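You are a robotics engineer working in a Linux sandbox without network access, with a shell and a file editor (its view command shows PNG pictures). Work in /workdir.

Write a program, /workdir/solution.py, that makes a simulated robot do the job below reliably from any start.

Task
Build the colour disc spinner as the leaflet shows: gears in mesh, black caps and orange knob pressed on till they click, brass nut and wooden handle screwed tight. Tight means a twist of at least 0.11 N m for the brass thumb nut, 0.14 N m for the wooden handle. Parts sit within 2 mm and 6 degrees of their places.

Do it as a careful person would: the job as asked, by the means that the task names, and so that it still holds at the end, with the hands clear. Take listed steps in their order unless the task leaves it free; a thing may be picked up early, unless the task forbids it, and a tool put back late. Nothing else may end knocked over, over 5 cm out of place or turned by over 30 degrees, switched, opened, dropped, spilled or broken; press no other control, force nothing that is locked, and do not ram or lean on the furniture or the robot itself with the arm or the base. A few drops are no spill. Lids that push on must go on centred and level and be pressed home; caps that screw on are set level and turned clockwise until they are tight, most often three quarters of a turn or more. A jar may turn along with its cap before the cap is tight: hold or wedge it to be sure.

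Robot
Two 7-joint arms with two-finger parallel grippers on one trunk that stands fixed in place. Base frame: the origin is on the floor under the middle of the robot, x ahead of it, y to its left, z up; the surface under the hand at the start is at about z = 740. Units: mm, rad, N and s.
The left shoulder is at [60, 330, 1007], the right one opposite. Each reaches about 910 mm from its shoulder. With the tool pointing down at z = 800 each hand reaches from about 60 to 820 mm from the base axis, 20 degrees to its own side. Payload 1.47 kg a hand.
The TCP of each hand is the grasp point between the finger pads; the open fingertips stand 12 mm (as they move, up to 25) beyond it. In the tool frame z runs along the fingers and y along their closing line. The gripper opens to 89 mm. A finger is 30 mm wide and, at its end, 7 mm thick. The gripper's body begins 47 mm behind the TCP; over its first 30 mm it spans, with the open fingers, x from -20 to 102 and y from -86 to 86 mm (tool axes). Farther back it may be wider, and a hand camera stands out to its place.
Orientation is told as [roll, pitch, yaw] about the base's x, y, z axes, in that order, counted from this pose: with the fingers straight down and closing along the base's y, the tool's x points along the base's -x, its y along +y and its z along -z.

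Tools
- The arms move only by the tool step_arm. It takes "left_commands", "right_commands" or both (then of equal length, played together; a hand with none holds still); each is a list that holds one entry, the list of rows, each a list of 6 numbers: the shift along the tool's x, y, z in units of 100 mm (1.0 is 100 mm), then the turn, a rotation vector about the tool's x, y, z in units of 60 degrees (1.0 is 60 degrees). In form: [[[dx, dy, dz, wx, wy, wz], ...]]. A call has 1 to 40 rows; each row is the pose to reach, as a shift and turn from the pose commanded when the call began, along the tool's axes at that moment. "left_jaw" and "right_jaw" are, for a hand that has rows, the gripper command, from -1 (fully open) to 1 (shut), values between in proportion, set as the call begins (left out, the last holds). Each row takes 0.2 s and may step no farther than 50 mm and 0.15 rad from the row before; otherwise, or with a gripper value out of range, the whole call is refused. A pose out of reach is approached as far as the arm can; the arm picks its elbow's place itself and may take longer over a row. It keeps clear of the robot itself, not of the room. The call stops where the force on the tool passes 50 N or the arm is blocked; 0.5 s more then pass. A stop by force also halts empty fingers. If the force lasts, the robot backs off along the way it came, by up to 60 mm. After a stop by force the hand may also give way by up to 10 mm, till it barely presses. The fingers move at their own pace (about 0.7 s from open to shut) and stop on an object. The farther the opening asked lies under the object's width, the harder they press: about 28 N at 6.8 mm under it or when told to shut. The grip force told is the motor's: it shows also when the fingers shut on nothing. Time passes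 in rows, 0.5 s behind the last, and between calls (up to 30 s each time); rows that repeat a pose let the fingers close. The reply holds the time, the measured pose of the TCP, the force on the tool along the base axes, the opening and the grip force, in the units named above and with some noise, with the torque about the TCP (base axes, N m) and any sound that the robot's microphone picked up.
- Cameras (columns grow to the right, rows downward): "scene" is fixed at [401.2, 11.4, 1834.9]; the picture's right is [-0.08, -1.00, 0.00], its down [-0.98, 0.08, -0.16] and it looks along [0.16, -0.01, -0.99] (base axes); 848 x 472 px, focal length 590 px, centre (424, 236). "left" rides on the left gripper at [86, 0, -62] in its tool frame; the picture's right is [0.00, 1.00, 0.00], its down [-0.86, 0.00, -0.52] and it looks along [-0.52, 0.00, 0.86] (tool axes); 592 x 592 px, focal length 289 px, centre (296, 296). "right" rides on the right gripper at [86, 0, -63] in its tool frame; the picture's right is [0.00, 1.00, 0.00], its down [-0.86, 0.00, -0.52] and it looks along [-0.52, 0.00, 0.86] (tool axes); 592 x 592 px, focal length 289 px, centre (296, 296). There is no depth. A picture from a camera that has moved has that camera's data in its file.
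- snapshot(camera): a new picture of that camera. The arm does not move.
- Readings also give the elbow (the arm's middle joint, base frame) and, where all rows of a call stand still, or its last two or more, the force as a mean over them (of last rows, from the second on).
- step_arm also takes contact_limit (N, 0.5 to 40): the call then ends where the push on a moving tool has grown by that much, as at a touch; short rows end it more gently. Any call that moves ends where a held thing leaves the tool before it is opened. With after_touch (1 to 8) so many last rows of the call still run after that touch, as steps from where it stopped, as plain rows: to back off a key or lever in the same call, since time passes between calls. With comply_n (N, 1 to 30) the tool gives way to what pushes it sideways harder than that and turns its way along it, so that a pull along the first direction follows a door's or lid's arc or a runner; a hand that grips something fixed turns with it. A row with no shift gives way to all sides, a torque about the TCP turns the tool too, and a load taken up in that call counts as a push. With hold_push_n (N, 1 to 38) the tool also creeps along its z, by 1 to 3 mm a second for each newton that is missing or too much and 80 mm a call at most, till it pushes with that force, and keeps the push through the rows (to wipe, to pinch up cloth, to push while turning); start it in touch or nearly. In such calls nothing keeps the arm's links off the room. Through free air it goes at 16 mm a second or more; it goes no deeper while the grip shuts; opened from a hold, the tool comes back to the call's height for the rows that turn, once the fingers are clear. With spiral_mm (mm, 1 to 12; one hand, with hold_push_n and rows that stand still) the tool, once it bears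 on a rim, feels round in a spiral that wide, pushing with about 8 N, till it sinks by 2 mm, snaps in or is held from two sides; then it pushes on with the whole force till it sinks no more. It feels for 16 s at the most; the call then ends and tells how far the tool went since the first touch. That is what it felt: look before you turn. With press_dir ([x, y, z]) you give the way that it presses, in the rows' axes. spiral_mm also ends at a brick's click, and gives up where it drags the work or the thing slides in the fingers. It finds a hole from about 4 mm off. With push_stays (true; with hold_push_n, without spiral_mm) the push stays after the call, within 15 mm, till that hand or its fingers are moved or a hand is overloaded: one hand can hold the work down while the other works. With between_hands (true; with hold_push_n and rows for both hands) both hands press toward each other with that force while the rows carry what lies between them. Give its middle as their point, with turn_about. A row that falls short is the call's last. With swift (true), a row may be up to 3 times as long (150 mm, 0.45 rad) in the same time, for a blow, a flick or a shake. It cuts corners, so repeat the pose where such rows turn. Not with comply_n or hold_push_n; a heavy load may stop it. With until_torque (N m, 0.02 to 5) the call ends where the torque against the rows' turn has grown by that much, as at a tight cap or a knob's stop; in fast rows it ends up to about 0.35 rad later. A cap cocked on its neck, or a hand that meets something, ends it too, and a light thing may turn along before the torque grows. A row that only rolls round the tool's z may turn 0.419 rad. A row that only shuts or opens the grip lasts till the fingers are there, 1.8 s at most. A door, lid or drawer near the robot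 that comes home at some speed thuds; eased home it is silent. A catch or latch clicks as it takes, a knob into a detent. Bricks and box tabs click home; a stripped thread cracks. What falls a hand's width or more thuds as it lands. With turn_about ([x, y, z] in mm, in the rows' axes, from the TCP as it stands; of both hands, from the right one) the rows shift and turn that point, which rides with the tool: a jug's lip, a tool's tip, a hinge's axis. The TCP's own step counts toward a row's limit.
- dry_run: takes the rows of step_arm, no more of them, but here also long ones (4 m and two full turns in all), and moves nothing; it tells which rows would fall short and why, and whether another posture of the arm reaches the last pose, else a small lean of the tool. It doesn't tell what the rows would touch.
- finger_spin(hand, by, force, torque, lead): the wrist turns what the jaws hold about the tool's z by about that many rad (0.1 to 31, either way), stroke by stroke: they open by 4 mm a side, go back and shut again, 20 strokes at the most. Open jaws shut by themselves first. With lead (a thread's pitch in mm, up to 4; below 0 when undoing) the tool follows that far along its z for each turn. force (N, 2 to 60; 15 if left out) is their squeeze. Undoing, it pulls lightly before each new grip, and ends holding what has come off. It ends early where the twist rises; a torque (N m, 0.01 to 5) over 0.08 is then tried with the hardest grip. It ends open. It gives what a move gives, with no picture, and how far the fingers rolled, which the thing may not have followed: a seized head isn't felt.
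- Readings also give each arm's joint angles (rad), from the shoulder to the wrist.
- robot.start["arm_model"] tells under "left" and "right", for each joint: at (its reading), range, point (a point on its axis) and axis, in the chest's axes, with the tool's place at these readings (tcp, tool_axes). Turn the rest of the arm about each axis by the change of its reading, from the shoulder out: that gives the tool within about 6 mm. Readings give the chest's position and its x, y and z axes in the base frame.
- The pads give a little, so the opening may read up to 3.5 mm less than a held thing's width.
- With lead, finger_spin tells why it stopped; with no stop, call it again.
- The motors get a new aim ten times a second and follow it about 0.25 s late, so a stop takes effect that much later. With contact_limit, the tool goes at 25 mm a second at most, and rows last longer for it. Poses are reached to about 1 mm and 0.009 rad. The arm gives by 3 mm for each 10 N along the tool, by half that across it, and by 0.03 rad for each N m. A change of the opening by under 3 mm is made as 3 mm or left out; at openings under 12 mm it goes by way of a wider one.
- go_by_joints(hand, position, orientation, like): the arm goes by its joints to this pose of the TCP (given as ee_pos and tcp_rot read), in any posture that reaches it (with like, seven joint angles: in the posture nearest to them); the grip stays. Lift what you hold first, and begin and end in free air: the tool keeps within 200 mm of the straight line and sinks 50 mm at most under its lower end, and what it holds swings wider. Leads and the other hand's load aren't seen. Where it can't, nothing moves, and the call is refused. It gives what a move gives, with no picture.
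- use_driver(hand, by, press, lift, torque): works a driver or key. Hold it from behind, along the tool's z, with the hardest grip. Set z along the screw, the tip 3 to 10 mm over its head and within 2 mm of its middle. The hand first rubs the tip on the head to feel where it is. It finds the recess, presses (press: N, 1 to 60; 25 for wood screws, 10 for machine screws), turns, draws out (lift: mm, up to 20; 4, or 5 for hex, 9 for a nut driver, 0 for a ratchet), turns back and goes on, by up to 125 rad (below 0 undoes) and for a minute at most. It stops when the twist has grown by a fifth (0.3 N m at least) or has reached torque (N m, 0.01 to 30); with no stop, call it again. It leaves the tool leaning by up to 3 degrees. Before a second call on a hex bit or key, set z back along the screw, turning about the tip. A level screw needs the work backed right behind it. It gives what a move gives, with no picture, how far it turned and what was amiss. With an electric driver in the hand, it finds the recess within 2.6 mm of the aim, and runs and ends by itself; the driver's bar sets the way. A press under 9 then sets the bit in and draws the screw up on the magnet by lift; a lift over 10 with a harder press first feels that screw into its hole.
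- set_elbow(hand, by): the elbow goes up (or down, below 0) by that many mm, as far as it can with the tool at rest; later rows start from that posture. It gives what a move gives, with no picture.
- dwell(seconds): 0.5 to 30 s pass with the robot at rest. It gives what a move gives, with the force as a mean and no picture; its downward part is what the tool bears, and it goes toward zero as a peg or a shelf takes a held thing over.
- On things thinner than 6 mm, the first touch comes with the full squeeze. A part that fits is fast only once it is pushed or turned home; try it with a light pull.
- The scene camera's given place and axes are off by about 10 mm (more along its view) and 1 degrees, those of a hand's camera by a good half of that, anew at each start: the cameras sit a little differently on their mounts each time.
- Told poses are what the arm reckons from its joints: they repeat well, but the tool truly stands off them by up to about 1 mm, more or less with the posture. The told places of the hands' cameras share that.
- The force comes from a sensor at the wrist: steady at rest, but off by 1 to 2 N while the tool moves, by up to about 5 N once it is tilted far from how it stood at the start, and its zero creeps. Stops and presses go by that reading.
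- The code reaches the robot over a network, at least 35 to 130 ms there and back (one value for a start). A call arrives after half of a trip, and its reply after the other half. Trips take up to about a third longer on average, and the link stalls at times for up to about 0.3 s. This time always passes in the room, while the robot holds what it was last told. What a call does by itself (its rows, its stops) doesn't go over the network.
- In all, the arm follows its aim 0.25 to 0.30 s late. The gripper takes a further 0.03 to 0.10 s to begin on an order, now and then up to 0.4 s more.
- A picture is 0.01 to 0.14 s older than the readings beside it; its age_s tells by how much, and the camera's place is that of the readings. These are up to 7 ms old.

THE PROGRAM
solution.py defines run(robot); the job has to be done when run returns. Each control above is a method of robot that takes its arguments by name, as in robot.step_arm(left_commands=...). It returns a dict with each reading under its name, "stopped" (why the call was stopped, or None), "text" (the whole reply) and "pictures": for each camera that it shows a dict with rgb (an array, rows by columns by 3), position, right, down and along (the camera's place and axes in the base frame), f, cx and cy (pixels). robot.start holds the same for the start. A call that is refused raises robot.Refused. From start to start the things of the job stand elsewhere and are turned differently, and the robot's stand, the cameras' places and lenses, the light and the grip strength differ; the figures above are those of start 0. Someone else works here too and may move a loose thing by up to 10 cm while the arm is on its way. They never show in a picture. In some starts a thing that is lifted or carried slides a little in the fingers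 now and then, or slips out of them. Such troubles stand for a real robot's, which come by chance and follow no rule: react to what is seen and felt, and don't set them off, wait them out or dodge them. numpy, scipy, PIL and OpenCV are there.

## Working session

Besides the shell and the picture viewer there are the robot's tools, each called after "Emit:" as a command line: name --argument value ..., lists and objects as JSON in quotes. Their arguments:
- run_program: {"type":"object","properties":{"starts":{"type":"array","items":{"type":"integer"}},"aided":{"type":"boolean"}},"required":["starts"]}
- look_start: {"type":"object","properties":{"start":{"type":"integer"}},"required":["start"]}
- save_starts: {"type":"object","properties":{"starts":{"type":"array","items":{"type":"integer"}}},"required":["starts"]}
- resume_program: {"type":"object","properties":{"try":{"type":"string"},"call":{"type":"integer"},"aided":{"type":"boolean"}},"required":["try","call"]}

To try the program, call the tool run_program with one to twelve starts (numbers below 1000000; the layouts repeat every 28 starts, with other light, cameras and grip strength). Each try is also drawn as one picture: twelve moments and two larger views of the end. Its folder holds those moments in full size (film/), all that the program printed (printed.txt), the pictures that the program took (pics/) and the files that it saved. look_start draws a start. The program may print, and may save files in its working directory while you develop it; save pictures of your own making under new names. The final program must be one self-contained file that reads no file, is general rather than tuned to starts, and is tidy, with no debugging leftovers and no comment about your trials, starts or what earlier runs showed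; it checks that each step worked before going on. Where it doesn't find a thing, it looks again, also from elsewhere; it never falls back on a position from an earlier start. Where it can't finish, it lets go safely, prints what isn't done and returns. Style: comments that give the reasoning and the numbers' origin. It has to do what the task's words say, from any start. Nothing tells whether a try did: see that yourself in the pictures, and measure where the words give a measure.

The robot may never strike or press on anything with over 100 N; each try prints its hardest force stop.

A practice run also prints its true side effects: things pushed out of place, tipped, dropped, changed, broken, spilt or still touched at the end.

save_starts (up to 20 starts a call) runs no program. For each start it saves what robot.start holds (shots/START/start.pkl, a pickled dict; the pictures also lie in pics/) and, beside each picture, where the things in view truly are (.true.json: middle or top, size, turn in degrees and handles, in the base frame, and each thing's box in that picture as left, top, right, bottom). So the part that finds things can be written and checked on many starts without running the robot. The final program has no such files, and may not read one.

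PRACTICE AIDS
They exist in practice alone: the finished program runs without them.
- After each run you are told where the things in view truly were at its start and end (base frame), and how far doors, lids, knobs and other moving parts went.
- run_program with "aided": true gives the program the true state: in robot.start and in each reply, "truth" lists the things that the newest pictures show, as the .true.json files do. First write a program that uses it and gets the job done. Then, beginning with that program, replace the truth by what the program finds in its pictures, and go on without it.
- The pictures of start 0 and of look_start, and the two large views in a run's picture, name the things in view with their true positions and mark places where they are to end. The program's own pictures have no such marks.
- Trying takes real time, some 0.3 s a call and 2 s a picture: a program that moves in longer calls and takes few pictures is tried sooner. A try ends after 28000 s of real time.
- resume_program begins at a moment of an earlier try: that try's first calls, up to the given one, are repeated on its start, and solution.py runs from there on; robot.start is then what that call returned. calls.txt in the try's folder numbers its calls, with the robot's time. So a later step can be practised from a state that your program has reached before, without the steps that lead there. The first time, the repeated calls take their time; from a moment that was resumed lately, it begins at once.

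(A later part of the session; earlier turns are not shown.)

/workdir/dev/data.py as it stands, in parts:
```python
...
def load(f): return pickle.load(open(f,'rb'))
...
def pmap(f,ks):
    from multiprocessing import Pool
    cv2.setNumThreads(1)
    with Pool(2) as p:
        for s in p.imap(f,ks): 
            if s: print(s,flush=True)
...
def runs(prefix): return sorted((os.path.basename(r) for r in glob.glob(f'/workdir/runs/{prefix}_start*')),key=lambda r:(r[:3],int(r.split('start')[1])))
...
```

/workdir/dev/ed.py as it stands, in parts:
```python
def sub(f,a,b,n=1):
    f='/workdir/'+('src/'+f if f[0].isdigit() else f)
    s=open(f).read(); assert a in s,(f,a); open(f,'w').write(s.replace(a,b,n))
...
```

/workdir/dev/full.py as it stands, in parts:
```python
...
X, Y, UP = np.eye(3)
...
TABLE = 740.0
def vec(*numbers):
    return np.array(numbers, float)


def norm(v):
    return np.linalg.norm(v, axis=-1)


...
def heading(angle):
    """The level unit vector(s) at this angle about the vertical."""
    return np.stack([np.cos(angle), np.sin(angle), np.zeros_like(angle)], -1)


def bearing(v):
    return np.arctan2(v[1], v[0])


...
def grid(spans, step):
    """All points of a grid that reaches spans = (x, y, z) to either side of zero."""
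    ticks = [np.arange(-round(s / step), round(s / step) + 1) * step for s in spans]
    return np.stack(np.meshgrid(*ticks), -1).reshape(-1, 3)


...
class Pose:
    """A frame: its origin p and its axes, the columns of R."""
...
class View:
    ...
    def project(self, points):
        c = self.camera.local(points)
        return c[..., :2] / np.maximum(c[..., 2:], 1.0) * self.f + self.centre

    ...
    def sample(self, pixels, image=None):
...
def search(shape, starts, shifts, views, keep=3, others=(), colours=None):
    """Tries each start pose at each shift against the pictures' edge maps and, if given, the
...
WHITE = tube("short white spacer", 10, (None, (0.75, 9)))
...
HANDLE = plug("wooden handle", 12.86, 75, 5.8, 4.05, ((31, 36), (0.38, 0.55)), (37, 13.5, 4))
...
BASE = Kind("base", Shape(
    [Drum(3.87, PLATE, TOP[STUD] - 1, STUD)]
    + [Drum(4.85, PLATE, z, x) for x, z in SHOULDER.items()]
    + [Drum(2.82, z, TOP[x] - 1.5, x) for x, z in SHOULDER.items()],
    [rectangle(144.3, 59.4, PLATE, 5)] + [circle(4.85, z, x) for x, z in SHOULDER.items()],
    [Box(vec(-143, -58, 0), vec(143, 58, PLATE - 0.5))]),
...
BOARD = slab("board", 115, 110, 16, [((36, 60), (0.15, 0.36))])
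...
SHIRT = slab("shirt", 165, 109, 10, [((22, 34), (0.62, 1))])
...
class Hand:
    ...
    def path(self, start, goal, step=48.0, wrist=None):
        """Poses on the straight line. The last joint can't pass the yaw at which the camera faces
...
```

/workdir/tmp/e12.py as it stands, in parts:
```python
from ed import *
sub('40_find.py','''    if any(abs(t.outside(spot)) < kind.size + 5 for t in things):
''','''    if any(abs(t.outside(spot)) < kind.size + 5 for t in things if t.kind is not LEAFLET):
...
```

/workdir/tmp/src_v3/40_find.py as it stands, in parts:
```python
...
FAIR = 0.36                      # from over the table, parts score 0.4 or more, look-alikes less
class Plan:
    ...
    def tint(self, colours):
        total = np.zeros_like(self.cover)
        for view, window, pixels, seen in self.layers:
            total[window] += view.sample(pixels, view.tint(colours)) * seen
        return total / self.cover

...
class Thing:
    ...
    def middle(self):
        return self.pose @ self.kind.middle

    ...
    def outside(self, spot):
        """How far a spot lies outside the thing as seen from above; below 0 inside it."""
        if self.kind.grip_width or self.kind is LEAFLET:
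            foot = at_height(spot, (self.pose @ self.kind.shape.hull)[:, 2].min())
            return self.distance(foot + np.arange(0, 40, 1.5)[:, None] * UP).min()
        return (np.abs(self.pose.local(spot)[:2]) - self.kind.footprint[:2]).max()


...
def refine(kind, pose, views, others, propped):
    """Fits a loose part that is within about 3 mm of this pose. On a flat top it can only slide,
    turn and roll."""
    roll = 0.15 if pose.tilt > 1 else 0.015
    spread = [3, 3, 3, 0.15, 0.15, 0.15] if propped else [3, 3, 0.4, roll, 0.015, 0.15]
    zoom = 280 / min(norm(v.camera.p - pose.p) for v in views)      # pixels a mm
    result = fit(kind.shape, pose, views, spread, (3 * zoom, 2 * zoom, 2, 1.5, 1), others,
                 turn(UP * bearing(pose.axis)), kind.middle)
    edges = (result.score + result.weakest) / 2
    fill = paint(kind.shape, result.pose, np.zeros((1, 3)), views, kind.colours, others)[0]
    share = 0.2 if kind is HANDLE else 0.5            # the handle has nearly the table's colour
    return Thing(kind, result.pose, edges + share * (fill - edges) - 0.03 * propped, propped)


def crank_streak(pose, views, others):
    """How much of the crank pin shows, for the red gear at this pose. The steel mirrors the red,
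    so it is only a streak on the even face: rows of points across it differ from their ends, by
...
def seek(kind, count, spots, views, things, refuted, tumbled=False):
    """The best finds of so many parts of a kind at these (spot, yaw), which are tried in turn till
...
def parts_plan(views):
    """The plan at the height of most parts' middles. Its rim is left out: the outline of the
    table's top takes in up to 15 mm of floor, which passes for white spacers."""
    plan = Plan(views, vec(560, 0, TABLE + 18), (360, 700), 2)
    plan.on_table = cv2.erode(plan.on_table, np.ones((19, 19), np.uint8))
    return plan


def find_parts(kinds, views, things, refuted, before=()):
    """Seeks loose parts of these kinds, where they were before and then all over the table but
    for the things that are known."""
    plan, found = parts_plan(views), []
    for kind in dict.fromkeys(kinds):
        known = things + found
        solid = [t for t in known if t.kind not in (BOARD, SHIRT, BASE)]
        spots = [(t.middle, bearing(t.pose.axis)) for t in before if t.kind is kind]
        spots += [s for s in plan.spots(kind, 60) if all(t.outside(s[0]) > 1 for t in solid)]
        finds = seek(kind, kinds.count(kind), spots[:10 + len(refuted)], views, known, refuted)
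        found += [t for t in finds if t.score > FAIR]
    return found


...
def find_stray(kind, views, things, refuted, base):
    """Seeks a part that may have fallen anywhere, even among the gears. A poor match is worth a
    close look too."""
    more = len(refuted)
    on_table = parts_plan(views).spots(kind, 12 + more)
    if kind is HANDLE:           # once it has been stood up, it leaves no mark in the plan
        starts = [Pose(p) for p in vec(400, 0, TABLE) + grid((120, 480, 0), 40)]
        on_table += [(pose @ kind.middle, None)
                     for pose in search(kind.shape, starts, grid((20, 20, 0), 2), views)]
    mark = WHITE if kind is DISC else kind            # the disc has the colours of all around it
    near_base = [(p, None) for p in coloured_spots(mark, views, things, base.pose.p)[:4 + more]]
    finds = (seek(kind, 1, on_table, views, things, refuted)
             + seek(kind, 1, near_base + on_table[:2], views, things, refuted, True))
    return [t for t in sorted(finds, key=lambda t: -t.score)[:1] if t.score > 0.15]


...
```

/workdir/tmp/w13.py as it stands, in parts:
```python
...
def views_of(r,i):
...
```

```bash
cd /workdir; cat src/30_shapes.py src/70_bench.py
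```

```text
# ---------------------------------------------------------------------------------------------
# The kit's shapes, and fitting their edges to pictures
# ---------------------------------------------------------------------------------------------

def circle(r, z, x=0.0, spacing=1.6):
    """Points and tangents (rows of 6) along a level circle."""
    a = np.linspace(0, 2 * np.pi, int(np.clip(2 * np.pi * r / spacing, 20, 120)), endpoint=False)
    return np.c_[r * heading(a) + vec(x, 0, z), heading(a + np.pi / 2)]


def line(a, b, spacing=1.6):
    """Points and tangents along a straight edge, short of its corners."""
    a, b = np.array(a, float), np.array(b, float)
    count = max(1, int(norm(b - a) / spacing))
    t = (np.arange(count)[:, None] + 1) / (count + 1)
    return np.c_[a + (b - a) * t, np.tile(unit(b - a), (count, 1))]


def rectangle(x, y, z, spacing=1.6):
    corners = [(x, y, z), (-x, y, z), (-x, -y, z), (x, -y, z)]
    return np.vstack([line(corners[i - 1], corners[i], spacing) for i in range(4)])


def teeth(count, z, flank, phase=0.0):
    """The outline of a gear's face. flank: (radius, half width) from a tooth's root to its tip;
    one tooth points along x (plus phase)."""
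    root, half = flank[0]
    one = [line((r0, s * w0, z), (r1, s * w1, z), 1.3)
           for (r0, w0), (r1, w1) in zip(flank, flank[1:]) for s in (1, -1)]
    a = np.pi / count
    one.append(np.r_[np.hypot(root, half) * heading(a) + z * UP, heading(a + np.pi / 2)][None])
    one = np.vstack(one).reshape(-1, 2, 3)
    return np.vstack([(one @ turn(UP * (phase + 2 * a * k)).T).reshape(-1, 6)
                      for k in range(count)])


class Shape:
    """A rigid part in its own frame: z up as it sits in the spinner, the origin in the middle of
    its underside. drums give outlines that depend on the line of sight; blocks only hide; a
    rounded rim shows only where it is the outline, on the side away from the eye; the underside's
    edges show only from below; keyed edges are those that go round when a wheel turns."""

    def __init__(self, drums, creases, blocks=(), rim=np.zeros((0, 6)), underside=(), keyed=()):
        self.drums, self.creases, self.solids = drums, np.vstack(creases), [*drums, *blocks]
        self.rim, self.underside, self.keyed = rim, underside, keyed
        ends = [circle(d.r, z, d.x) for d in self.solids if isinstance(d, Drum)
                for z in (d.z0, d.z1)]
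        self.hull = np.vstack([self.creases, *keyed, *ends])[:, :3]

    def edges(self, pose, view, others=(), keyed=True):
        """The edge points and tangents, in the room, that this view shows. others: (shape, pose)
        of things that may stand in front."""
        eye = pose.local(view.camera.p)
        far_side = (self.rim[:, :2] * (eye[:2] - self.rim[:, :2])).sum(1) < 0
        rows = [self.creases, self.rim[far_side], *(self.keyed if keyed else ()),
                *(self.underside if eye[2] < 0 else ())]
        for d in self.drums:
            away = np.hypot(eye[0] - d.x, eye[1])
            if away > d.r:
                for s in (1, -1):
                    a = np.arctan2(eye[1], eye[0] - d.x) + s * np.arccos(d.r / away)
                    foot = d.r * heading(a) + vec(d.x, 0, 0)
                    rows.append(line(foot + d.z0 * UP, foot + d.z1 * UP,
                                     1.6 * norm(eye) / max(away, 0.2 * norm(eye))))
        rows = np.vstack(rows)
        rows = rows[~self.hides(eye, rows[:, :3])]
        points, tangents = pose @ rows[:, :3], rows[:, 3:] @ pose.R.T
        ok = view.sees(points)
        for shape, place in others:
            ok &= ~shape.hides(place.local(view.camera.p), place.local(points))
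        return points[ok], tangents[ok]

    def hides(self, eye, points):
        return np.any([solid.hides(eye, points) for solid in self.solids], 0)

    def distance(self, points):
        return np.min([solid.distance(points) for solid in self.solids], 0)


class Group:
    """Several shapes that are fitted as one. members: (shape, pose within the group). Wheels turn
    a little whenever one of them is touched, so their keyed edges are left out."""

    def __init__(self, members):
        self.members = members

    def edges(self, pose, view, others=()):
        placed = [(shape, pose @ place) for shape, place in self.members]
        edges = [shape.edges(place, view, [*placed[:i], *placed[i + 1:], *others], keyed=False)
                 for i, (shape, place) in enumerate(placed)]
        return tuple(np.vstack(rows) for rows in zip(*edges))


class Fit:
    """A fitted pose. score is the share of the shape's edges that the pictures bear out, weakest
    that share on its worst side: the corner of a board can pass for half of a part, no more."""

    def __init__(self, pose, spokes=np.zeros((0, 3)), quality=np.zeros(0)):
        self.pose, self.score = pose, quality.sum() / (len(quality) + 10)
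        sides = unit(flat(spokes)) @ heading(np.arange(8) * np.pi / 4).T > 0.6
        self.weakest = ((quality @ sides + 5 * self.score) / (sides.sum(0) + 5)).min()


def fit(shape, pose, views, spread, reaches=(3, 2, 1.5, 1), others=(), frame=np.eye(3),
        pivot=vec(0, 0, 0)):
    """Moves a shape till its edges lie on those in the pictures (robust Gauss-Newton).
    spread: how far the pose may be off, as 3 shifts and 3 turns about the shape's point pivot,
    along the axes of frame."""
    slack = 0.5 if len(views) > 1 else 0.1            # pixels by which a whole picture may be off
    stiffness = 1 / np.r_[spread, np.full(2 * len(views), slack)] ** 2
    x = np.zeros(len(stiffness))
    for reach in (*reaches, None):
        rows, offsets, strengths, spokes = [], [], [], []
        for i, view in enumerate(views):
            points, tangents = shape.edges(pose, view, others)
            if len(points) < 5:
                continue
            pixels, normals, slope = view.across(points, tangents)
            own = slice(6 + 2 * i, 8 + 2 * i)
            offset, strength = view.find_edges(pixels + x[own], normals, reach or 1.5)
            J = np.zeros((len(points), len(x)))
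            J[:, :6] = np.c_[slope @ frame, np.cross(points - pose @ pivot, slope) @ frame]
            J[:, own] = normals
            rows.append(J)
            offsets.append(offset)
            strengths.append(strength)
            spokes.append(points - pose @ pivot)
        if not rows:
            return Fit(pose)
        J, offset = np.vstack(rows), np.concatenate(offsets)
        clear = clearness(np.concatenate(strengths))
        if reach is None:
            return Fit(pose, np.vstack(spokes), clear * np.exp(-(offset / 0.9) ** 2))
        d = np.zeros(len(x))
        for scale in (reach, reach / 2, reach / 3):
            # Neighbouring points err alike, so each counts as if it were good to a pixel only.
            w = clear / (1 + ((offset - J @ d) / scale) ** 2) ** 2
            d = np.linalg.solve(J.T @ (J * w[:, None]) + np.diag(stiffness),
                                J.T @ (w * offset) - stiffness * x)
        x += d
        pose = pose.turned(frame @ d[3:6], pose @ pivot).shifted(frame @ d[:3])


CELLS = grid((11, 11, 0), 1)[:, :2]


def paint(shape, pose, shifts, views, colours, others=()):
    """For each shift of a shape: how well these colours fill its outline, and end there."""
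    low, high = shape.hull.min(0), shape.hull.max(0)
    middle, cell = pose @ ((low + high) / 2), (high - low).max() / 15
    total, count = np.zeros(len(shifts)), 0.1
    for view in views:
        eye = view.camera.p
        points = middle + cell * CELLS @ np.linalg.svd([middle - eye])[2][1:]
        inside = shape.hides(pose.local(eye), pose.local(2 * points - eye))
        close = cv2.dilate(np.uint8(inside).reshape(23, 23), np.ones((5, 5), np.uint8)).ravel() > 0
        points, inside = points[close], inside[close]
        seen = view.sample(view.project(points), view.open_pixels) > 0.5
        ahead = points + unit(eye - points) * 6 * cell    # things beside the part don't hide it
        for other, place in others:
            seen &= ~other.hides(place.local(eye), place.local(ahead))
        if (seen & inside).any() and (seen & ~inside).any():
            points, inside, weight = points[seen], inside[seen], seen.mean()
            shares = np.where(inside, 1 / inside.sum(), -1 / (~inside).sum())
            total += weight * (view.tint(colours).take(view.indices(points, shifts)) @ shares)
            count += weight
    return total / count


def search(shape, starts, shifts, views, keep=3, others=(), colours=None):
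    """Tries each start pose at each shift against the pictures' edge maps and, if given, the
    colours. Gives the keep best poses (one for each start at most), for fit to go on from."""
    found = []
    for pose in starts:
        score, count = np.zeros(len(shifts)), 10
        for view in views:
            points, tangents = shape.edges(pose, view, others)
            stride = len(points) // 90 + 1
            if len(points) >= 5:
                score += view.edge_support(points[::stride], tangents[::stride], shifts)
                count += len(points[::stride])
        score /= count
        if colours:
            score += paint(shape, pose, shifts, views, colours, others)
        found.append((score.max(), pose.shifted(shifts[score.argmax()])))
    return [pose for _, pose in sorted(found, key=lambda f: -f[0])[:keep]]


# ---------------------------------------------------------------------------------------------
# The table: looking it over and moving above it
# ---------------------------------------------------------------------------------------------

# Where the left hand stands to photograph its half of the table (x, y, yaw in degrees). The right
# hand mirrors that but for the first place, where the wall is too near. From 280 mm up, every
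# part is then seen from two or more sides.
SURVEY = [(545, 620, 180), (515, 420, 180), (675, 400, 180), (675, 140, 170), (517, 130, 160),
          (570, -10, 150), (375, 180, 180)]
FURNITURE = [BOARD, BOARD, TRAY, LEAFLET, SHIRT]
CRUISE = 90.0                    # no loose part stands taller: the pinion on a board reaches 78 mm


class Bench:
    """The two hands, and what is known of the things on the table. One hand works at a time."""

    def __init__(self, robot):
        self.link = Link(robot)
        self.hands = Hand(self.link, "left"), Hand(self.link, "right")
        self.things, self.base, self.refuted, self.surveys = [], None, [], 0
        self.stale = True        # whether something may be where it isn't known to be

    @property
    def mounted(self):
        return [t for t in self.things if t.mounted]

    def loose(self, kind):
        return [t for t in self.things if t.kind is kind and not t.mounted]

    def besides(self, thing):
        return [t for t in self.things if t is not thing]

    def hands_for(self, spot):
        """The hands that can work at a spot, the nearer one first."""
        hands = sorted(self.hands, key=lambda hand: -hand.side * spot[1])
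        return hands if abs(spot[1]) < 180 else hands[:1]

    @staticmethod
    def cloud(hand, gap=None):
        """The hand with what it carries, at its present opening and at gap."""
        gaps = {round(g) for g in (hand.gap, gap) if g is not None}
        load = part_cloud(hand.part.kind, hand.hold.grip) if hand.part else []
        return [patch for g in gaps for patch in hand_cloud(g)] + load

    def travel(self, hand, goal, gap=None, floor=CRUISE):
        if hand.side * hand.reading("elbow")[1] > 520:      # the arm is 80 mm thick there
            hand.use("set_elbow", by=150)
        poses = route(hand, goal, self.cloud(hand, gap), self.things, floor)
        if not poses:
            raise NoWay(f"the {hand.name} hand finds no free way to {goal.p.round()}")
        if stopped := hand.follow(poses, gap):
            self.stale = True
            raise Trouble(f"the {hand.name} hand was stopped on its way: {stopped}")

    def park(self, hand):
        rest = Pose([400, 450 * hand.side, 1000], attitude(150 * DEG * hand.side))
        if norm(hand.aim.p - rest.p) > 10:
            self.travel(hand, rest)
            if hand.twist > 0.3:
                hand.untwist()

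    def fly(self, hand, goal, gap=None, floor=CRUISE):
        """Takes a hand to a pose through free air, once the other one is out of the way."""
        self.park(self.hands[hand is self.hands[0]])
        if hand.twist > 1 and not hand.part:
            self.park(hand)
        self.travel(hand, goal, gap, floor)

    def rise(self, hand, height):
        """Straight up, till the hand and what it carries are this high over the table."""
        lack = height - lowest(hand.aim, self.cloud(hand))
        return hand.shift(lack * UP, step=15) if lack > 1 else None

    def survey(self, sought=None):
        """Photographs the whole table and finds anew all that isn't mounted yet. Each further
        survey looks from other places. The kind that is needed now is sought harder."""
        nudge = [vec(0, 0, 0), vec(-25, 55, -25), vec(-10, -55, -25)][self.surveys % 3]
        views = []
        for hand in self.hands:
            shots = []
            for x, y, yaw in SURVEY[hand.side < 0:]:
                with suppress(NoWay):
                    self.fly(hand, Pose((vec(x, y, 930) + nudge) * (1, hand.side, 1),
                                        attitude(yaw * DEG * hand.side, -22 * DEG)), WIDE)
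                    shots.append(hand.shoot())
            if hand.mount is MOUNT:
                narrow = []
                for _ in range(2):
                    hand.shift(vec(20, 60 * hand.side, 20), 24)
                    hand.set_gap(24)
                    narrow.append(hand.shoot())
                hand.mount = calibrate([shots, narrow])
                hand.gains = white_balance([picture for picture, _, _ in shots])
            views += [View(*shot, hand.mount, hand.gains) for shot in shots]
        self.surveys += 1
        if not (self.base and self.refit_base(views, reach=9)):
            self.find_base(views)
        known = [self.base] + self.mounted
        before = [t for t in self.things if t not in known]
        self.things = known + find_flat_things(FURNITURE, views, known, before)
        wanted = list(KIT)
        for part in self.mounted:
            wanted.remove(part.kind)
        self.things += find_parts(wanted, views, self.things, self.refuted, before)
        if len(self.loose(sought)) < wanted.count(sought):
            views += self.look_round()
            self.things += find_stray(sought, views, self.things, self.refuted, self.base)
        self.stale = False

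    def look_round(self):
        """Pictures of the base from six sides, from well above all that may lie on it."""
        views = []
        for hand, (yaw, aside) in product(self.hands, ((-90, 70), (-150, 0), (30, 0))):
            with suppress(NoWay):
                spot = self.base.pose.p + vec(0, aside * hand.side, 50)
                views.append(self.look_at(hand, spot, 100, yaw * DEG * hand.side))
        return views

    def find_base(self, views):
        found = find_flat_things([BASE], views, [])
        if not found:
            raise Trouble("the base is nowhere to be seen")
        if self.base is None:
            self.base = found[0]
        elif self.mounted:       # parts hide the axles that tell its ends apart
            turned = wrap(found[0].pose.yaw - self.base.pose.yaw, np.pi)
            self.put_base(Pose(found[0].pose.p, turn(UP * turned) @ self.base.pose.R))
        else:
            self.put_base(found[0].pose)

    def put_base(self, pose):
        change = pose @ self.base.pose.inverse()
        for thing in [self.base] + self.mounted:
            thing.pose = change @ thing.pose

    def refit_base(self, views, others=(), reach=3):
        """Fits the base, with all that is on it, to new pictures; tells whether it is still there.
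        Its height may give a little, because the tool's told place is off by up to 1 mm."""
        group = Group([(t.kind.shape, self.base.pose.inverse() @ t.pose)
                       for t in [self.base] + self.mounted])
        pose = Pose(at_height(self.base.pose.p, TABLE), turn(UP * self.base.pose.yaw))
        starts = [pose.turned(UP * a) for a in np.arange(-reach, reach + 1, 1.5) / 150]
        pose = search(group, starts, grid((reach, reach, 0), 1), views, 1, others)[0]
        result = fit(group, pose, views, [3, 3, 0.4, 1e-4, 1e-4, 0.05], others=others)
        if result.score > 0.25:
            self.put_base(result.pose)
        return result.score > 0.25

    def look_at(self, hand, spot, size, yaw):
        """A close picture of something that reaches size mm from a spot, with the hand's yaw as
        near to this one as the arm and the things around allow."""
        around, cloud = near(self.things, spot), hand_cloud(round(WIDE))
        # Some 45 mm beyond the open fingertips, a small part is in full view and 155 mm away.
        offset = vec(14, 0, -58) * max(1, 0.8 + size / 70)
        options = [(abs(aside) + abs(lean) + 60 * scale, aside, lean, scale)
                   for aside in range(-165, 181, 15) for lean in (0, -15, -30, 15)
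                   for scale in (1, 1.35, 1.8)]
        for _, aside, lean, scale in sorted(options):
            R = attitude(yaw + aside * DEG, lean * DEG)
            pose = Pose(spot + R @ offset * scale, R)
            if hand.reaches(pose) and clearance(pose, cloud, around, 15) >= 15:
                with suppress(NoWay):
                    self.fly(hand, pose, WIDE)
                    return hand.look()
                self.park(hand)
        raise NoWay(f"the {hand.name} hand can't get a close look at {spot.round()}")

    def refute(self, part, why):
        self.things.remove(part)
        self.refuted.append(part)
        self.stale = True
        raise Trouble(why)

    def inspect(self, hand, part):
        """Looks at a loose part from two sides, and from both ends if it lies, as only one of them
        may have a hole. If it isn't there, it is forgotten."""
        kind, spot = part.kind, part.middle
        if abs(part.pose.axis[2]) < 0.7:
            yaws = bearing(part.pose.axis) + vec(0, np.pi)
        else:
            yaws = hand.azimuth(spot) + vec(125, 235) * DEG
        now = swing_and_yaw(hand.aim.R)[1]
        try:
            views = [self.look_at(hand, spot, kind.size, yaw)
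                     for yaw in sorted(yaws, key=lambda yaw: abs(wrap(yaw - now)))]
        except NoWay as trouble:
            return self.refute(part, trouble)
        others = self.besides(part)
        for thing in near(others, spot, 45):          # a grasp may have only a few mm to spare
            if thing.kind in (BOARD, TRAY):
                thing.pose = settle(thing.kind, thing.pose, views, 2.5).pose
        alike = (CAP, GREY, WHITE)
        seen = max((locate(k, spot, views, others) for k in (alike if kind in alike else [kind])),
                   key=lambda t: t.score)
        if seen.score < 0.4 or part.propped or self.base.outside(spot) < kind.size:
            seen = max(seen, locate(kind, spot, views, others, tumbled=True), key=lambda t: t.score)
        # Close up, a bare place scores about 0.2, the handle on the table's wood 0.32 or more and
        # other parts 0.4 or more. A round of the spinner can pass for a third of a wheel.
        if seen.kind is not kind or seen.score < (0.35 if kind.deck else 0.28):
            return self.refute(part, f"it isn't at {spot.round()}")
        part.pose = untwin(kind, seen.pose, views, in_front(others, spot))
        part.score, part.propped = seen.score, seen.propped
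```

```bash
cd /workdir; cat > tmp/w15.py <<'EOF'
import pickle,glob,numpy as np
from numpy.linalg import norm
R=pickle.load(open('tmp/whall.pkl','rb'))
def new(r,k):
    sc,ed,wk,fill,out=r[8:13]; e=(ed+wk)/2
    pen=sc-(e+0.5*(fill-e))
    if sc==0: return 0
    sh=0.5*min(1,(1-out)/k)
    return e+sh*(fill-e)+pen
for k in (0.01,0.5,0.6,0.7):
    print('k',k)
    T=sorted((round(new(r,k),2),r[0],r[1]) for r in R if r[4])
    Fa=sorted(((round(new(r,k),2),r[0],r[1],r[2],tuple(r[5].round()),round(r[6]),round(r[12],2)) for r in R if not r[4]),reverse=True)
    print(' T',[t[0] for t in T[:14]])
    print(' F',[t[0] for t in Fa[:24]])
for f in Fa[:16]: print(f)
EOF
python3 tmp/w15.py
```

```text
k 0.01
 T [np.float64(0.22), np.float64(0.22), np.float64(0.25), np.float64(0.25), np.float64(0.36), np.float64(0.36), np.float64(0.36), np.float64(0.36), np.float64(0.36), np.float64(0.38), np.float64(0.38), np.float64(0.41), np.float64(0.41), np.float64(0.42)]
 F [np.float64(0.42), np.float64(0.4), np.float64(0.4), np.float64(0.4), np.float64(0.4), np.float64(0.39), np.float64(0.39), np.float64(0.39), np.float64(0.38), np.float64(0.37), np.float64(0.35), np.float64(0.34), np.float64(0.32), np.float64(0.32), np.float64(0.32), np.float64(0.31), np.float64(0.31), np.float64(0.3), np.float64(0.3), np.float64(0.3), np.float64(0.29), np.float64(0.28), np.float64(0.27), np.float64(0.27)]
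k 0.5
 T [np.float64(0.25), np.float64(0.25), np.float64(0.43), np.float64(0.43), np.float64(0.44), np.float64(0.44), np.float64(0.47), np.float64(0.47), np.float64(0.49), np.float64(0.49), np.float64(0.49), np.float64(0.49), np.float64(0.49), np.float64(0.49)]
 F [np.float64(0.42), np.float64(0.4), np.float64(0.4), np.float64(0.4), np.float64(0.4), np.float64(0.39), np.float64(0.39), np.float64(0.39), np.float64(0.38), np.float64(0.37), np.float64(0.35), np.float64(0.34), np.float64(0.32), np.float64(0.32), np.float64(0.32), np.float64(0.31), np.float64(0.31), np.float64(0.3), np.float64(0.3), np.float64(0.3), np.float64(0.29), np.float64(0.28), np.float64(0.27), np.float64(0.27)]
k 0.6
 T [np.float64(0.26), np.float64(0.26), np.float64(0.44), np.float64(0.44), np.float64(0.47), np.float64(0.47), np.float64(0.5), np.float64(0.5), np.float64(0.51), np.float64(0.51), np.float64(0.51), np.float64(0.52), np.float64(0.52), np.float64(0.52)]
 F [np.float64(0.42), np.float64(0.4), np.float64(0.4), np.float64(0.4), np.float64(0.4), np.float64(0.39), np.float64(0.39), np.float64(0.39), np.float64(0.38), np.float64(0.37), np.float64(0.35), np.float64(0.35), np.float64(0.34), np.float64(0.32), np.float64(0.32), np.float64(0.31), np.float64(0.31), np.float64(0.3), np.float64(0.3), np.float64(0.3), np.float64(0.29), np.float64(0.29), np.float64(0.28), np.float64(0.27)]
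k 0.7
 T [np.float64(0.27), np.float64(0.27), np.float64(0.45), np.float64(0.45), np.float64(0.49), np.float64(0.49), np.float64(0.51), np.float64(0.51), np.float64(0.52), np.float64(0.52), np.float64(0.52), np.float64(0.54), np.float64(0.54), np.float64(0.55)]
 F [np.float64(0.41), np.float64(0.4), np.float64(0.4), np.float64(0.4), np.float64(0.4), np.float64(0.39), np.float64(0.39), np.float64(0.39), np.float64(0.38), np.float64(0.38), np.float64(0.37), np.float64(0.36), np.float64(0.34), np.float64(0.33), np.float64(0.32), np.float64(0.32), np.float64(0.32), np.float64(0.31), np.float64(0.3), np.float64(0.3), np.float64(0.3), np.float64(0.3), np.float64(0.28), np.float64(0.27)]
(np.float64(0.41), '031_start179', 0, 'plan', (np.float64(231.0), np.float64(-140.0), np.float64(750.0)), 90, np.float32(0.4))
(np.float64(0.4), '030_start166', 0, 'plan', (np.float64(242.0), np.float64(-146.0), np.float64(750.0)), 90, np.float32(0.32))
(np.float64(0.4), '030_start147', 0, 'plan', (np.float64(236.0), np.float64(-142.0), np.float64(750.0)), 90, np.float32(0.32))
(np.float64(0.4), '029_start128', 0, 'plan', (np.float64(240.0), np.float64(145.0), np.float64(750.0)), 90, np.float32(0.29))
(np.float64(0.4), '029_start128', 0, 'plan', (np.float64(232.0), np.float64(-141.0), np.float64(750.0)), 90, np.float32(0.47))
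(np.float64(0.39), '031_start179', 0, 'plan', (np.float64(240.0), np.float64(-142.0), np.float64(750.0)), 90, np.float32(0.28))
(np.float64(0.39), '030_start166', 0, 'plan', (np.float64(232.0), np.float64(-144.0), np.float64(750.0)), 90, np.float32(0.44))
(np.float64(0.39), '030_start147', 0, 'plan', (np.float64(238.0), np.float64(145.0), np.float64(750.0)), 90, np.float32(0.26))
(np.float64(0.38), '029_start135', 0, 'plan', (np.float64(882.0), np.float64(159.0), np.float64(750.0)), 90, np.float32(0.26))
(np.float64(0.38), '029_start128', 0, 'plan', (np.float64(238.0), np.float64(-142.0), np.float64(750.0)), 90, np.float32(0.42))
(np.float64(0.37), '029_start138', 0, 'plan', (np.float64(829.0), np.float64(607.0), np.float64(750.0)), 90, np.float32(0.51))
(np.float64(0.36), '033_start200', 3, 'plan', (np.float64(776.0), np.float64(-398.0), np.float64(766.0)), 90, np.float32(0.43))
(np.float64(0.34), '033_start203', 1, 'plan', (np.float64(772.0), np.float64(183.0), np.float64(766.0)), 90, np.float32(0.22))
(np.float64(0.33), '033_start200', 0, 'edge', (np.float64(776.0), np.float64(-397.0), np.float64(766.0)), 90, np.float32(0.4))
(np.float64(0.32), '033_start203', 2, 'plan', (np.float64(241.0), np.float64(28.0), np.float64(750.0)), 90, np.float32(0.12))
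(np.float64(0.32), '033_start200', 0, 'plan', (np.float64(776.0), np.float64(-397.0), np.float64(766.0)), 90, np.float32(0.4))
```

```bash
cd /workdir; cat src/35_kit.py | sed -n 60,118p; cat tmp/sv.py; cat dev/mk.sh; cat dev/debug.py
```

```text
GREY = tube("tall grey spacer", 20, (None, (0, 1.1)))
CAP = plug("black cap", 8.8, 14, 1.5, 3.05, (None, (0, 0.6)), (9, 9, 9))
KNOB = plug("orange knob", 7.85, 30, 1.8, 3.1, ((22, 30), (0.64, 1)), (15, 8, 2))
NUT = plug("brass nut", 12.8, 15, 2.0, 3.0, ((39, 52), (0.6, 1)), (13, 13, 13))
HANDLE = plug("wooden handle", 12.86, 75, 5.8, 4.05, ((31, 36), (0.38, 0.55)), (37, 13.5, 4))
YELLOW = Kind("yellow double gear", Shape(
    [Drum(9.85, 20, 30)], [circle(9.85, 30), circle(4.95, 30)], [Drum(36, 0, 8), Drum(18, 8, 20)],
    underside=[circle(4.95, 0), teeth(24, 0, LARGE_FLANK)],
    keyed=[teeth(24, 8, LARGE_FLANK), teeth(12, 20, SMALL_FLANK, np.pi / 12)]),
    30, [((39, 56), (0.65, 1))], (36, 36, 36), (20, 20, 30), np.pi / 6, (0, 142, 180), (12, 24),
    deck=8, wheel=(77, 0, 8))
CRANK_PIN = Shape([Drum(2.9, 8, 21, CRANK)], [circle(2, 22, CRANK)])
RED = Kind("red crank gear", Shape(
    [Drum(11.85, 8, 20), *CRANK_PIN.drums], [circle(11.85, 20), circle(4.95, 20)], [Drum(45, 0, 8)],
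    keyed=[teeth(30, 8, [(41.2, 2.65), (45, 1.8), (47.5, 0.7)])]),
    20, [((-6, 9), (0.45, 1))], (45, 45, 45), (24, 8, 20), np.pi / 15, props=(10, 20), deck=8)
GREEN = Kind("green pinion", Shape(
    [Drum(12.8, 8, 47.5)], [circle(12.8, 47.5), circle(5.1, 62), circle(5.1, 0)],
    [Drum(18, 0, 8), Box(vec(-7.7, -7.7, 40), vec(7.7, 7.7, 61.8))],
    keyed=[*(teeth(12, z, SMALL_FLANK, np.pi / 12) for z in (8, 0)),
           *(rectangle(7.87, 7.87, z) for z in (62, 47.5)),
           *(line((x, y, 47.5), (x, y, 62), 2.5) for x, y in product((-7.87, 7.87), repeat=2))]),
    62, [((95, 140), (0.35, 1))], (18, 18, 18), (26, 8, 47.5), np.pi / 6,
    (0, 100.5), (20, 75, 90, 115))
DISC = Kind("rainbow disc", Shape(
    [Drum(16, 3, 13.6)], [circle(16, 13.6), circle(53.9, 3)], [Drum(55, 0, 3)],
    keyed=[rectangle(8.27, 8.27, 13.6)]),
    14, RAINBOW, (54, 54, 54), (32, 3, 13.6), np.pi / 2, props=(8, 16), deck=3)

# A gear turned by a tooth looks the same but for its second wheel, its square or its crank pin:
# the turn from tooth to tooth, and how many of these it takes till all is the same again.
TWINS = {YELLOW: (np.pi / 12, 2), GREEN: (np.pi / 6, 3), RED: (np.pi / 15, 30)}

# In the order in which they are sought: a large part can hold a patch that passes for a small one.
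KIT = [RED, DISC, YELLOW, GREEN, HANDLE, KNOB, NUT, CAP, CAP, GREY, WHITE, WHITE]

# The base's x runs from the stud to the long axle. Heights are over its underside.
PLATE = 22.0
STUD, AXLE1, AXLE2, AXLE3 = -122.0, -35.0, 28.0, 82.0
SHOULDER = {AXLE1: 63.0, AXLE2: 63.0, AXLE3: 95.0}      # where 10 mm of steel narrows to 6 mm
TOP = {STUD: 35.0, AXLE1: 72.5, AXLE2: 72.5, AXLE3: 106.0}
BASE = Kind("base", Shape(
    [Drum(3.87, PLATE, TOP[STUD] - 1, STUD)]
    + [Drum(4.85, PLATE, z, x) for x, z in SHOULDER.items()]
    + [Drum(2.82, z, TOP[x] - 1.5, x) for x, z in SHOULDER.items()],
    [rectangle(144.3, 59.4, PLATE, 5)] + [circle(4.85, z, x) for x, z in SHOULDER.items()],
    [Box(vec(-143, -58, 0), vec(143, 58, PLATE - 0.5))]),
    PLATE, [BLUE], (145, 60, 0), deck=PLATE)

# What else stands on the table. The cloth in the tray rises to 61 mm. The leaflet is a 420 mm
# wide roof whose printed side leans back by 20 degrees; it is sought by the strip along its foot.
BOARD = slab("board", 115, 110, 16, [((36, 60), (0.15, 0.36))])
TRAY = slab("tray", 149, 99, 25, [NEUTRAL, BLUE], 12, [Box(vec(-135, -80, 25), vec(135, 80, 62))])
SHIRT = slab("shirt", 165, 109, 10, [((22, 34), (0.62, 1))])
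LEAFLET = Kind("leaflet", Shape(
    [], [line((-210, 0, 0), (210, 0, 0), 6),
         *(line((x, 0, 0), (x, 150, 0), 6) for x in (-210, 210))],
    [Box(vec(-210, 0, -0.3), vec(210, 282, -180))]), 0, [NEUTRAL], (210, 30, 0))
LEAFLET_FACE = Pose([0, -30, 0], turn(X * 70 * DEG))
from data import *
def one(k):
    V=survey(k); W=furn(k); t0=time.process_time()
    P=find_parts(list(KIT),V,W,[])
    bad=[f'{t.kind.name} s={t.score:.2f} err {err(k,t)[0]:.0f} tilt {err(k,t)[1]:.0f}' for t in P if err(k,t)[0]>7 or abs(err(k,t)[1])>20]
    miss=list(KIT)
    for t in P: miss.remove(t.kind)
    h=[t for t in P if t.kind is HANDLE]
    return f'{k} {time.process_time()-t0:.0f}s handle {h and round(h[0].score,2)} min {min(t.score for t in P):.2f} miss {[m.name for m in miss]} {bad}'
pmap(one,range(28))
#!/bin/bash
# dev/mk.sh [extra files]: solution.py with the debug wrapper
cd /workdir; cat src/*.py dev/debug.py "$@" > solution.py; python -m py_compile solution.py


# ======== DEV ONLY ========
import pickle, time as _time, traceback
np.set_printoptions(precision=2, suppress=True, linewidth=200)
_D = dict(n=0, calls=0, job=None, log=open('log.txt', 'w'), ctx='')
def _log(*a):
    j = _D['job']; print(f"[{j.link.readings['time'] if j else 0:6.1f} #{_D['calls']}]", *a, file=_D['log'], flush=True)
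_call = Link.call
def call(self, name, **a):
    _D['calls'] += 1
    r = _call(self, name, **a)
    h = a.get('hand') or a.get('camera') or ('left' if 'left_commands' in a else 'right')
    if name == 'snapshot':
        _D['truth'] = r.get('truth'); return r
    s = r.get('stopped') or ''
    notes = [l[:160] for l in r['text'].split('\n') if not l.startswith(('left_', 'right_', 'chest', 'time')) and 'joints allow' not in l and 'stops so far' not in l and l != s and not l.startswith('stopped')]
    opts = {k: v for k, v in a.items() if 'commands' not in k and 'jaw' not in k and k != 'hand'}
    _log('     ', name[:4], h[0], len(a[h + '_commands'][0]) if name == 'step_arm' else '', opts or '', np.array(r[h + '_ee_pos']), np.round(np.array(r[h + '_tcp_rot']) / DEG, 1), 'gap', r[h + '_finger_gap'], 'F', np.array(r[h + '_contact_force']), 'q', np.round(r[h + '_joint angles'], 1), 'E', np.round(r[h + '_elbow'][1:]), 'TOUCH' if 'changed by as much' in s else s[:200], notes or '')
    return r
Link.call = call
def _dump(things): return [(t.kind.name, t.pose.p, t.pose.R, t.mounted, t.propped) for t in things]
_shoot = Hand.shoot
def shoot(self):
    pic, pose, gap = _shoot(self); j = _D['job']; n = _D['n']; _D['n'] += 1
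    d = {k: pic[k] for k in ('f', 'cx', 'cy')}
    d.update(png=cv2.imencode('.png', pic['rgb'])[1], p=pose.p, R=pose.R, gap=gap, hand=self.name, truth=_D.get('truth'), mount=(self.mount.p, self.mount.R), gains=self.gains, ctx=_D['ctx'], things=_dump(j.things), held=self.part and (self.part.kind.name, self.hold.grip.p, self.hold.grip.R), call=_D['calls'])
    pickle.dump(d, open(f'v{n:03d}.pkl', 'wb')); _log('      view', n, _D['ctx'])
    return pic, pose, gap
Hand.shoot = shoot
def _true(t):
    key = {'short white spacer': 'white', 'tall grey spacer': 'grey', 'black cap': 'cap', 'orange knob': 'knob', 'brass nut': 'nut', 'wooden handle': 'handle', 'base': 'spinner base'}.get(t.kind.name, t.kind.name)
    ts = [q for q in _D.get('truth') or [] if key in q['name']]
    if not ts: return ''
    q = min(ts, key=lambda q: norm(t.middle - q['centre']))
    return f"| true d={t.middle - q['centre']} tilt {q['tilt']} yaw {q['yaw']} foot {q['foot_top_z'][0]}"
def _desc(t): return f"{t.kind.name} {t.middle} tilt {t.pose.tilt / DEG:.0f} az {bearing(t.pose.axis) / DEG:.0f} yaw {t.pose.yaw / DEG:.1f} s={t.score:.2f}{' propped' * t.propped}"
def _wrap(cls, name, before=None, after=None):
    f = getattr(cls, name)
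    def g(self, *a, **k):
        old = _D['ctx']; _D['ctx'] = name if name not in ('advance', 'attempt') else old
        if before: _log(name, before(self, *a, **k))
        t = _time.process_time()
        try: r = f(self, *a, **k)
        except Trouble as e:
            _log('  !!', name, e); raise
        finally: _D['ctx'] = old
        if after: _log('  ->', name, after(self, r, *a, **k), f'cpu {_time.process_time() - t:.1f}')
        return r
    setattr(cls, name, g)
_wrap(Job, 'attempt', lambda s, n, a: '=========== ' + n)
_wrap(Bench, 'survey', lambda s, *a: '', lambda s, r, *a: ''.join('\n        ' + _desc(t) for t in s.things) + ''.join(f'\n        mount {h.name} {h.mount.p - MOUNT.p} {turn_vector(h.mount.R @ MOUNT.R.T) / DEG}' for h in s.hands))
_wrap(Bench, 'inspect', lambda s, h, p: _desc(p), lambda s, r, h, p: _desc(p) + _true(p))
_wrap(Job, 'take_base', lambda s: '')
_wrap(Job, 'carry_base', lambda s: '', lambda s, r: _desc(s.base) + _true(s.base))
_wrap(Job, 'take', lambda s, h, p, T, o, g: f"{h.name} {T.p} off-vertical {angle_between(T.axis, -UP) / DEG:.0f} grip {o.grip.p} slant {o.grip.axis} lean {o.lean and round(o.lean / DEG)} cost {o.cost:.1f} gap {g}")
_wrap(Job, 'stage', lambda s, h, **k: k)
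_wrap(Job, 'make_room', lambda s, p: _desc(p))
_wrap(Job, 'push_away', lambda s, h, t, p: _desc(t))
_wrap(Job, 'aim_at', lambda s, h, x, y: f'yaw {y / DEG:.0f} grip {h.hold.grip.p} {h.hold.grip.axis[:2] / DEG} {h.hold.grip.yaw / DEG:.1f} pin {s.pin(x)}', lambda s, r, h, x, y: f'grip {h.hold.grip.p} {h.hold.grip.axis[:2] / DEG} {h.hold.grip.yaw / DEG:.1f} pin {s.pin(x)} base yaw {s.base.pose.yaw / DEG:.2f}' + _true(Thing(h.part.kind, h.pose @ h.hold.grip)))
_wrap(Job, 'slide_on', lambda s, h, x, y, z, n: f'to {z:.1f}', lambda s, r, h, x, y, z, n: f'underside {(h.pose @ h.hold.grip).p} above {(h.pose @ h.hold.grip).p[2] - z:.1f}')
_wrap(Job, 'refit_mounted', None, lambda s, r, p, v, o, hs: f'{p.kind.name} d={r.pose.p - p.pose.p} yaw {p.pose.yaw / DEG:.1f}->{r.pose.yaw / DEG:.1f} s={r.score:.2f} ' + _true(p))
_wrap(Job, 'confirm', lambda s, x, z: f'fast {s.placed[2]}')
_wrap(Job, 'take_off', lambda s, h, p, x, z: _desc(p))
_fit = fit
def fit(shape, pose, views, *a, **k):
    r = _fit(shape, pose, views, *a, **k)
    if isinstance(shape, Group): _log('      basefit', r.pose.p, f'{r.pose.yaw / DEG:.2f} s={r.score:.2f}')
    elif _D['ctx'] == 'aim_at' and 'pivot' in k: _log('      gripfit', (views[0].tool.inverse() @ r.pose).p, (views[0].tool.inverse() @ r.pose).axis[:2] / DEG, f's={r.score:.2f}')
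    elif _D['ctx'] == 'take': _log('      hoverfit', r.pose.p - pose.p, f's={r.score:.2f} weakest {r.weakest:.2f}')
    return r
_init = Job.__init__
def init(self, robot): _init(self, robot); _D['job'] = self
Job.__init__ = init
_run = run
def run(robot):
    try: _run(robot)
    except Exception:
        _log(traceback.format_exc()); raise
    _log('end')
```

```bash
cd /workdir; cat > tmp/p1.py <<'EOF'
import sys; sys.path.insert(0,'dev')
from ed import *
sub('40_find.py','''    share = 0.2 if kind is HANDLE else 0.5            # the handle has nearly the table's colour
    return Thing''','''    share = 0.2 if kind is HANDLE else 0.5            # the handle has nearly the table's colour
    if kind is WHITE:                                 # and a bright board may have this one's
        ring = result.pose.p + 16 * heading(np.arange(12) * np.pi / 6)
        alike = np.mean([v.sample(v.project(ring), v.tint(kind.colours)) for v in views])
        share *= min(1, (1 - alike) / 0.7)
    return Thing''')
sub('40_find.py','''def find_parts(kinds, views, things, refuted, before=()):
    """Seeks loose parts of these kinds, where they were before and then all over the table but
    for the things that are known."""
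    plan, found = parts_plan(views), []
    for kind in dict.fromkeys(kinds):
        known = things + found
        solid = [t for t in known if t.kind not in (BOARD, SHIRT, BASE)]
        spots = [(t.middle, bearing(t.pose.axis)) for t in before if t.kind is kind]
        spots += [s for s in plan.spots(kind, 60) if all(t.outside(s[0]) > 1 for t in solid)]
        finds = seek(kind, kinds.count(kind), spots[:10 + len(refuted)], views, known, refuted)
        found += [t for t in finds if t.score > FAIR]
    return found
''','''def vacant(spots, things):
    """Those of the (spot, yaw) that no known thing takes up."""
    solid = [t for t in things if t.kind not in (BOARD, SHIRT, BASE)]
    return [s for s in spots if all(t.outside(s[0]) > 1 for t in solid)]


def upright_spots(kind, places, views, count):
    """Where the edges alone speak for a part that stands near these places, 40 mm apart."""
    poses = search(kind.shape, [Pose(p) for p in places], grid((24, 24, 0), 1.5), views, count)
    return [(pose @ kind.middle, None) for pose in poses]


def faint_spots(kind, views, things):
    """A camera may burn the boards out to white. A white spacer on them then leaves no mark in
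    the plan."""
    if kind is not WHITE:
        return []
    top = grid((100, 100, 0), 40) + BOARD.deck * UP
    places = [p for t in things if t.kind is BOARD for p in t.pose @ top]
    return vacant(upright_spots(kind, places, views, 30), things)[:4]


def find_parts(kinds, views, things, refuted, before=()):
    """Seeks loose parts of these kinds, where they were before and then all over the table but
    for the things that are known."""
    plan, found = parts_plan(views), []
    for kind in dict.fromkeys(kinds):
        known = things + found
        spots = [(t.middle, bearing(t.pose.axis)) for t in before if t.kind is kind]
        spots += vacant(plan.spots(kind, 60), known)
        spots = spots[:10 + len(refuted)] + faint_spots(kind, views, known)
        finds = seek(kind, kinds.count(kind), spots, views, known, refuted)
        found += [t for t in finds if t.score > FAIR]
    return found
''')
sub('40_find.py','''    on_table = parts_plan(views).spots(kind, 12 + more)
    if kind is HANDLE:           # once it has been stood up, it leaves no mark in the plan
        starts = [Pose(p) for p in vec(400, 0, TABLE) + grid((120, 480, 0), 40)]
        on_table += [(pose @ kind.middle, None)
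                     for pose in search(kind.shape, starts, grid((20, 20, 0), 2), views)]
''','''    on_table = parts_plan(views).spots(kind, 12 + more) + faint_spots(kind, views, things)
    if kind is HANDLE:           # once it has been stood up, it leaves no mark in the plan
        on_table += upright_spots(kind, vec(400, 0, TABLE) + grid((120, 480, 0), 40), views, 3)
''')
EOF
python3 tmp/p1.py && dev/mk.sh && cat > tmp/w16.py <<'EOF'
from data import *
sys.path.insert(0,'tmp')
from w13 import views_of
def one(a):
    r,i=a; V,after,tw=views_of(r,i); things=[t for t in after if t.kind is not WHITE or t.mounted]
    n=2-sum(t.kind is WHITE for t in things)
    t0=time.process_time()
    P=find_parts([WHITE]*n,V,things,[])
    return f'{r} {i} n={n} {time.process_time()-t0:.0f}s '+' '.join(f's={t.score:.2f} err={min([norm(t.middle-c) for c in tw]+[99]):.0f} z={t.middle[2]:.0f}' for t in P)
pmap(one,[('033_start200',i) for i in range(4)]+[('033_start203',i) for i in range(4)]+[(r,0) for r in runs('031')])
EOF
dev/py tmp/w16.py; dev/py tmp/sv.py
```

```text
033_start200 0 n=2 6s s=0.66 err=2 z=750 s=0.49 err=1 z=761
033_start200 1 n=2 6s s=0.62 err=2 z=750 s=0.52 err=1 z=761
033_start200 2 n=2 5s s=0.66 err=2 z=750 s=0.45 err=2 z=761
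033_start200 3 n=2 7s s=0.69 err=2 z=750 s=0.36 err=99 z=766
033_start203 0 n=2 5s s=0.58 err=1 z=761 s=0.55 err=1 z=745
033_start203 1 n=2 5s s=0.61 err=2 z=745 s=0.54 err=1 z=761
033_start203 2 n=2 5s s=0.59 err=1 z=745 s=0.53 err=1 z=761
033_start203 3 n=1 5s s=0.55 err=1 z=761
031_start153 0 n=2 2s s=0.69 err=1 z=749 s=0.65 err=1 z=761
031_start173 0 n=2 2s s=0.66 err=2 z=761 s=0.60 err=2 z=761
031_start175 0 n=2 2s s=0.68 err=2 z=760 s=0.62 err=2 z=745
031_start179 0 n=2 2s s=0.66 err=2 z=745 s=0.65 err=2 z=761
031_start181 0 n=2 2s s=0.64 err=1 z=750 s=0.58 err=1 z=761
031_start188 0 n=2 2s s=0.61 err=1 z=745 s=0.59 err=1 z=744
031_start189 0 n=2 3s s=0.62 err=1 z=761 s=0.60 err=1 z=761
031_start190 0 n=2 3s s=0.75 err=1 z=750 s=0.58 err=1 z=761
031_start193 0 n=2 2s s=0.65 err=0 z=761 s=0.61 err=1 z=760
0 22s handle 0.66 min 0.49 miss [] []
1 21s handle 0.58 min 0.58 miss [] []
2 26s handle 0.63 min 0.51 miss [] []
3 20s handle 0.61 min 0.57 miss [] []
4 27s handle 0.51 min 0.50 miss [] []
5 32s handle 0.48 min 0.48 miss [] []
6 18s handle 0.54 min 0.49 miss [] []
7 20s handle 0.46 min 0.46 miss [] []
8 23s handle 0.54 min 0.46 miss [] []
9 32s handle 0.67 min 0.50 miss [] []
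10 14s handle 0.55 min 0.55 miss [] []
11 12s handle 0.68 min 0.53 miss [] []
12 23s handle 0.67 min 0.63 miss [] []
13 13s handle 0.66 min 0.60 miss [] []
14 21s handle 0.58 min 0.56 miss [] []
15 10s handle 0.54 min 0.54 miss [] []
16 22s handle 0.57 min 0.57 miss [] []
17 16s handle 0.64 min 0.59 miss [] []
18 12s handle 0.56 min 0.56 miss [] []
19 20s handle 0.65 min 0.56 miss [] []
20 23s handle 0.6 min 0.49 miss [] []
21 27s handle 0.44 min 0.44 miss [] []
22 25s handle 0.43 min 0.43 miss [] []
23 20s handle 0.71 min 0.61 miss [] []
24 21s handle 0.66 min 0.56 miss [] []
25 26s handle 0.5 min 0.50 miss [] []
26 23s handle 0.7 min 0.59 miss [] []
27 22s handle 0.64 min 0.48 miss [] []
```

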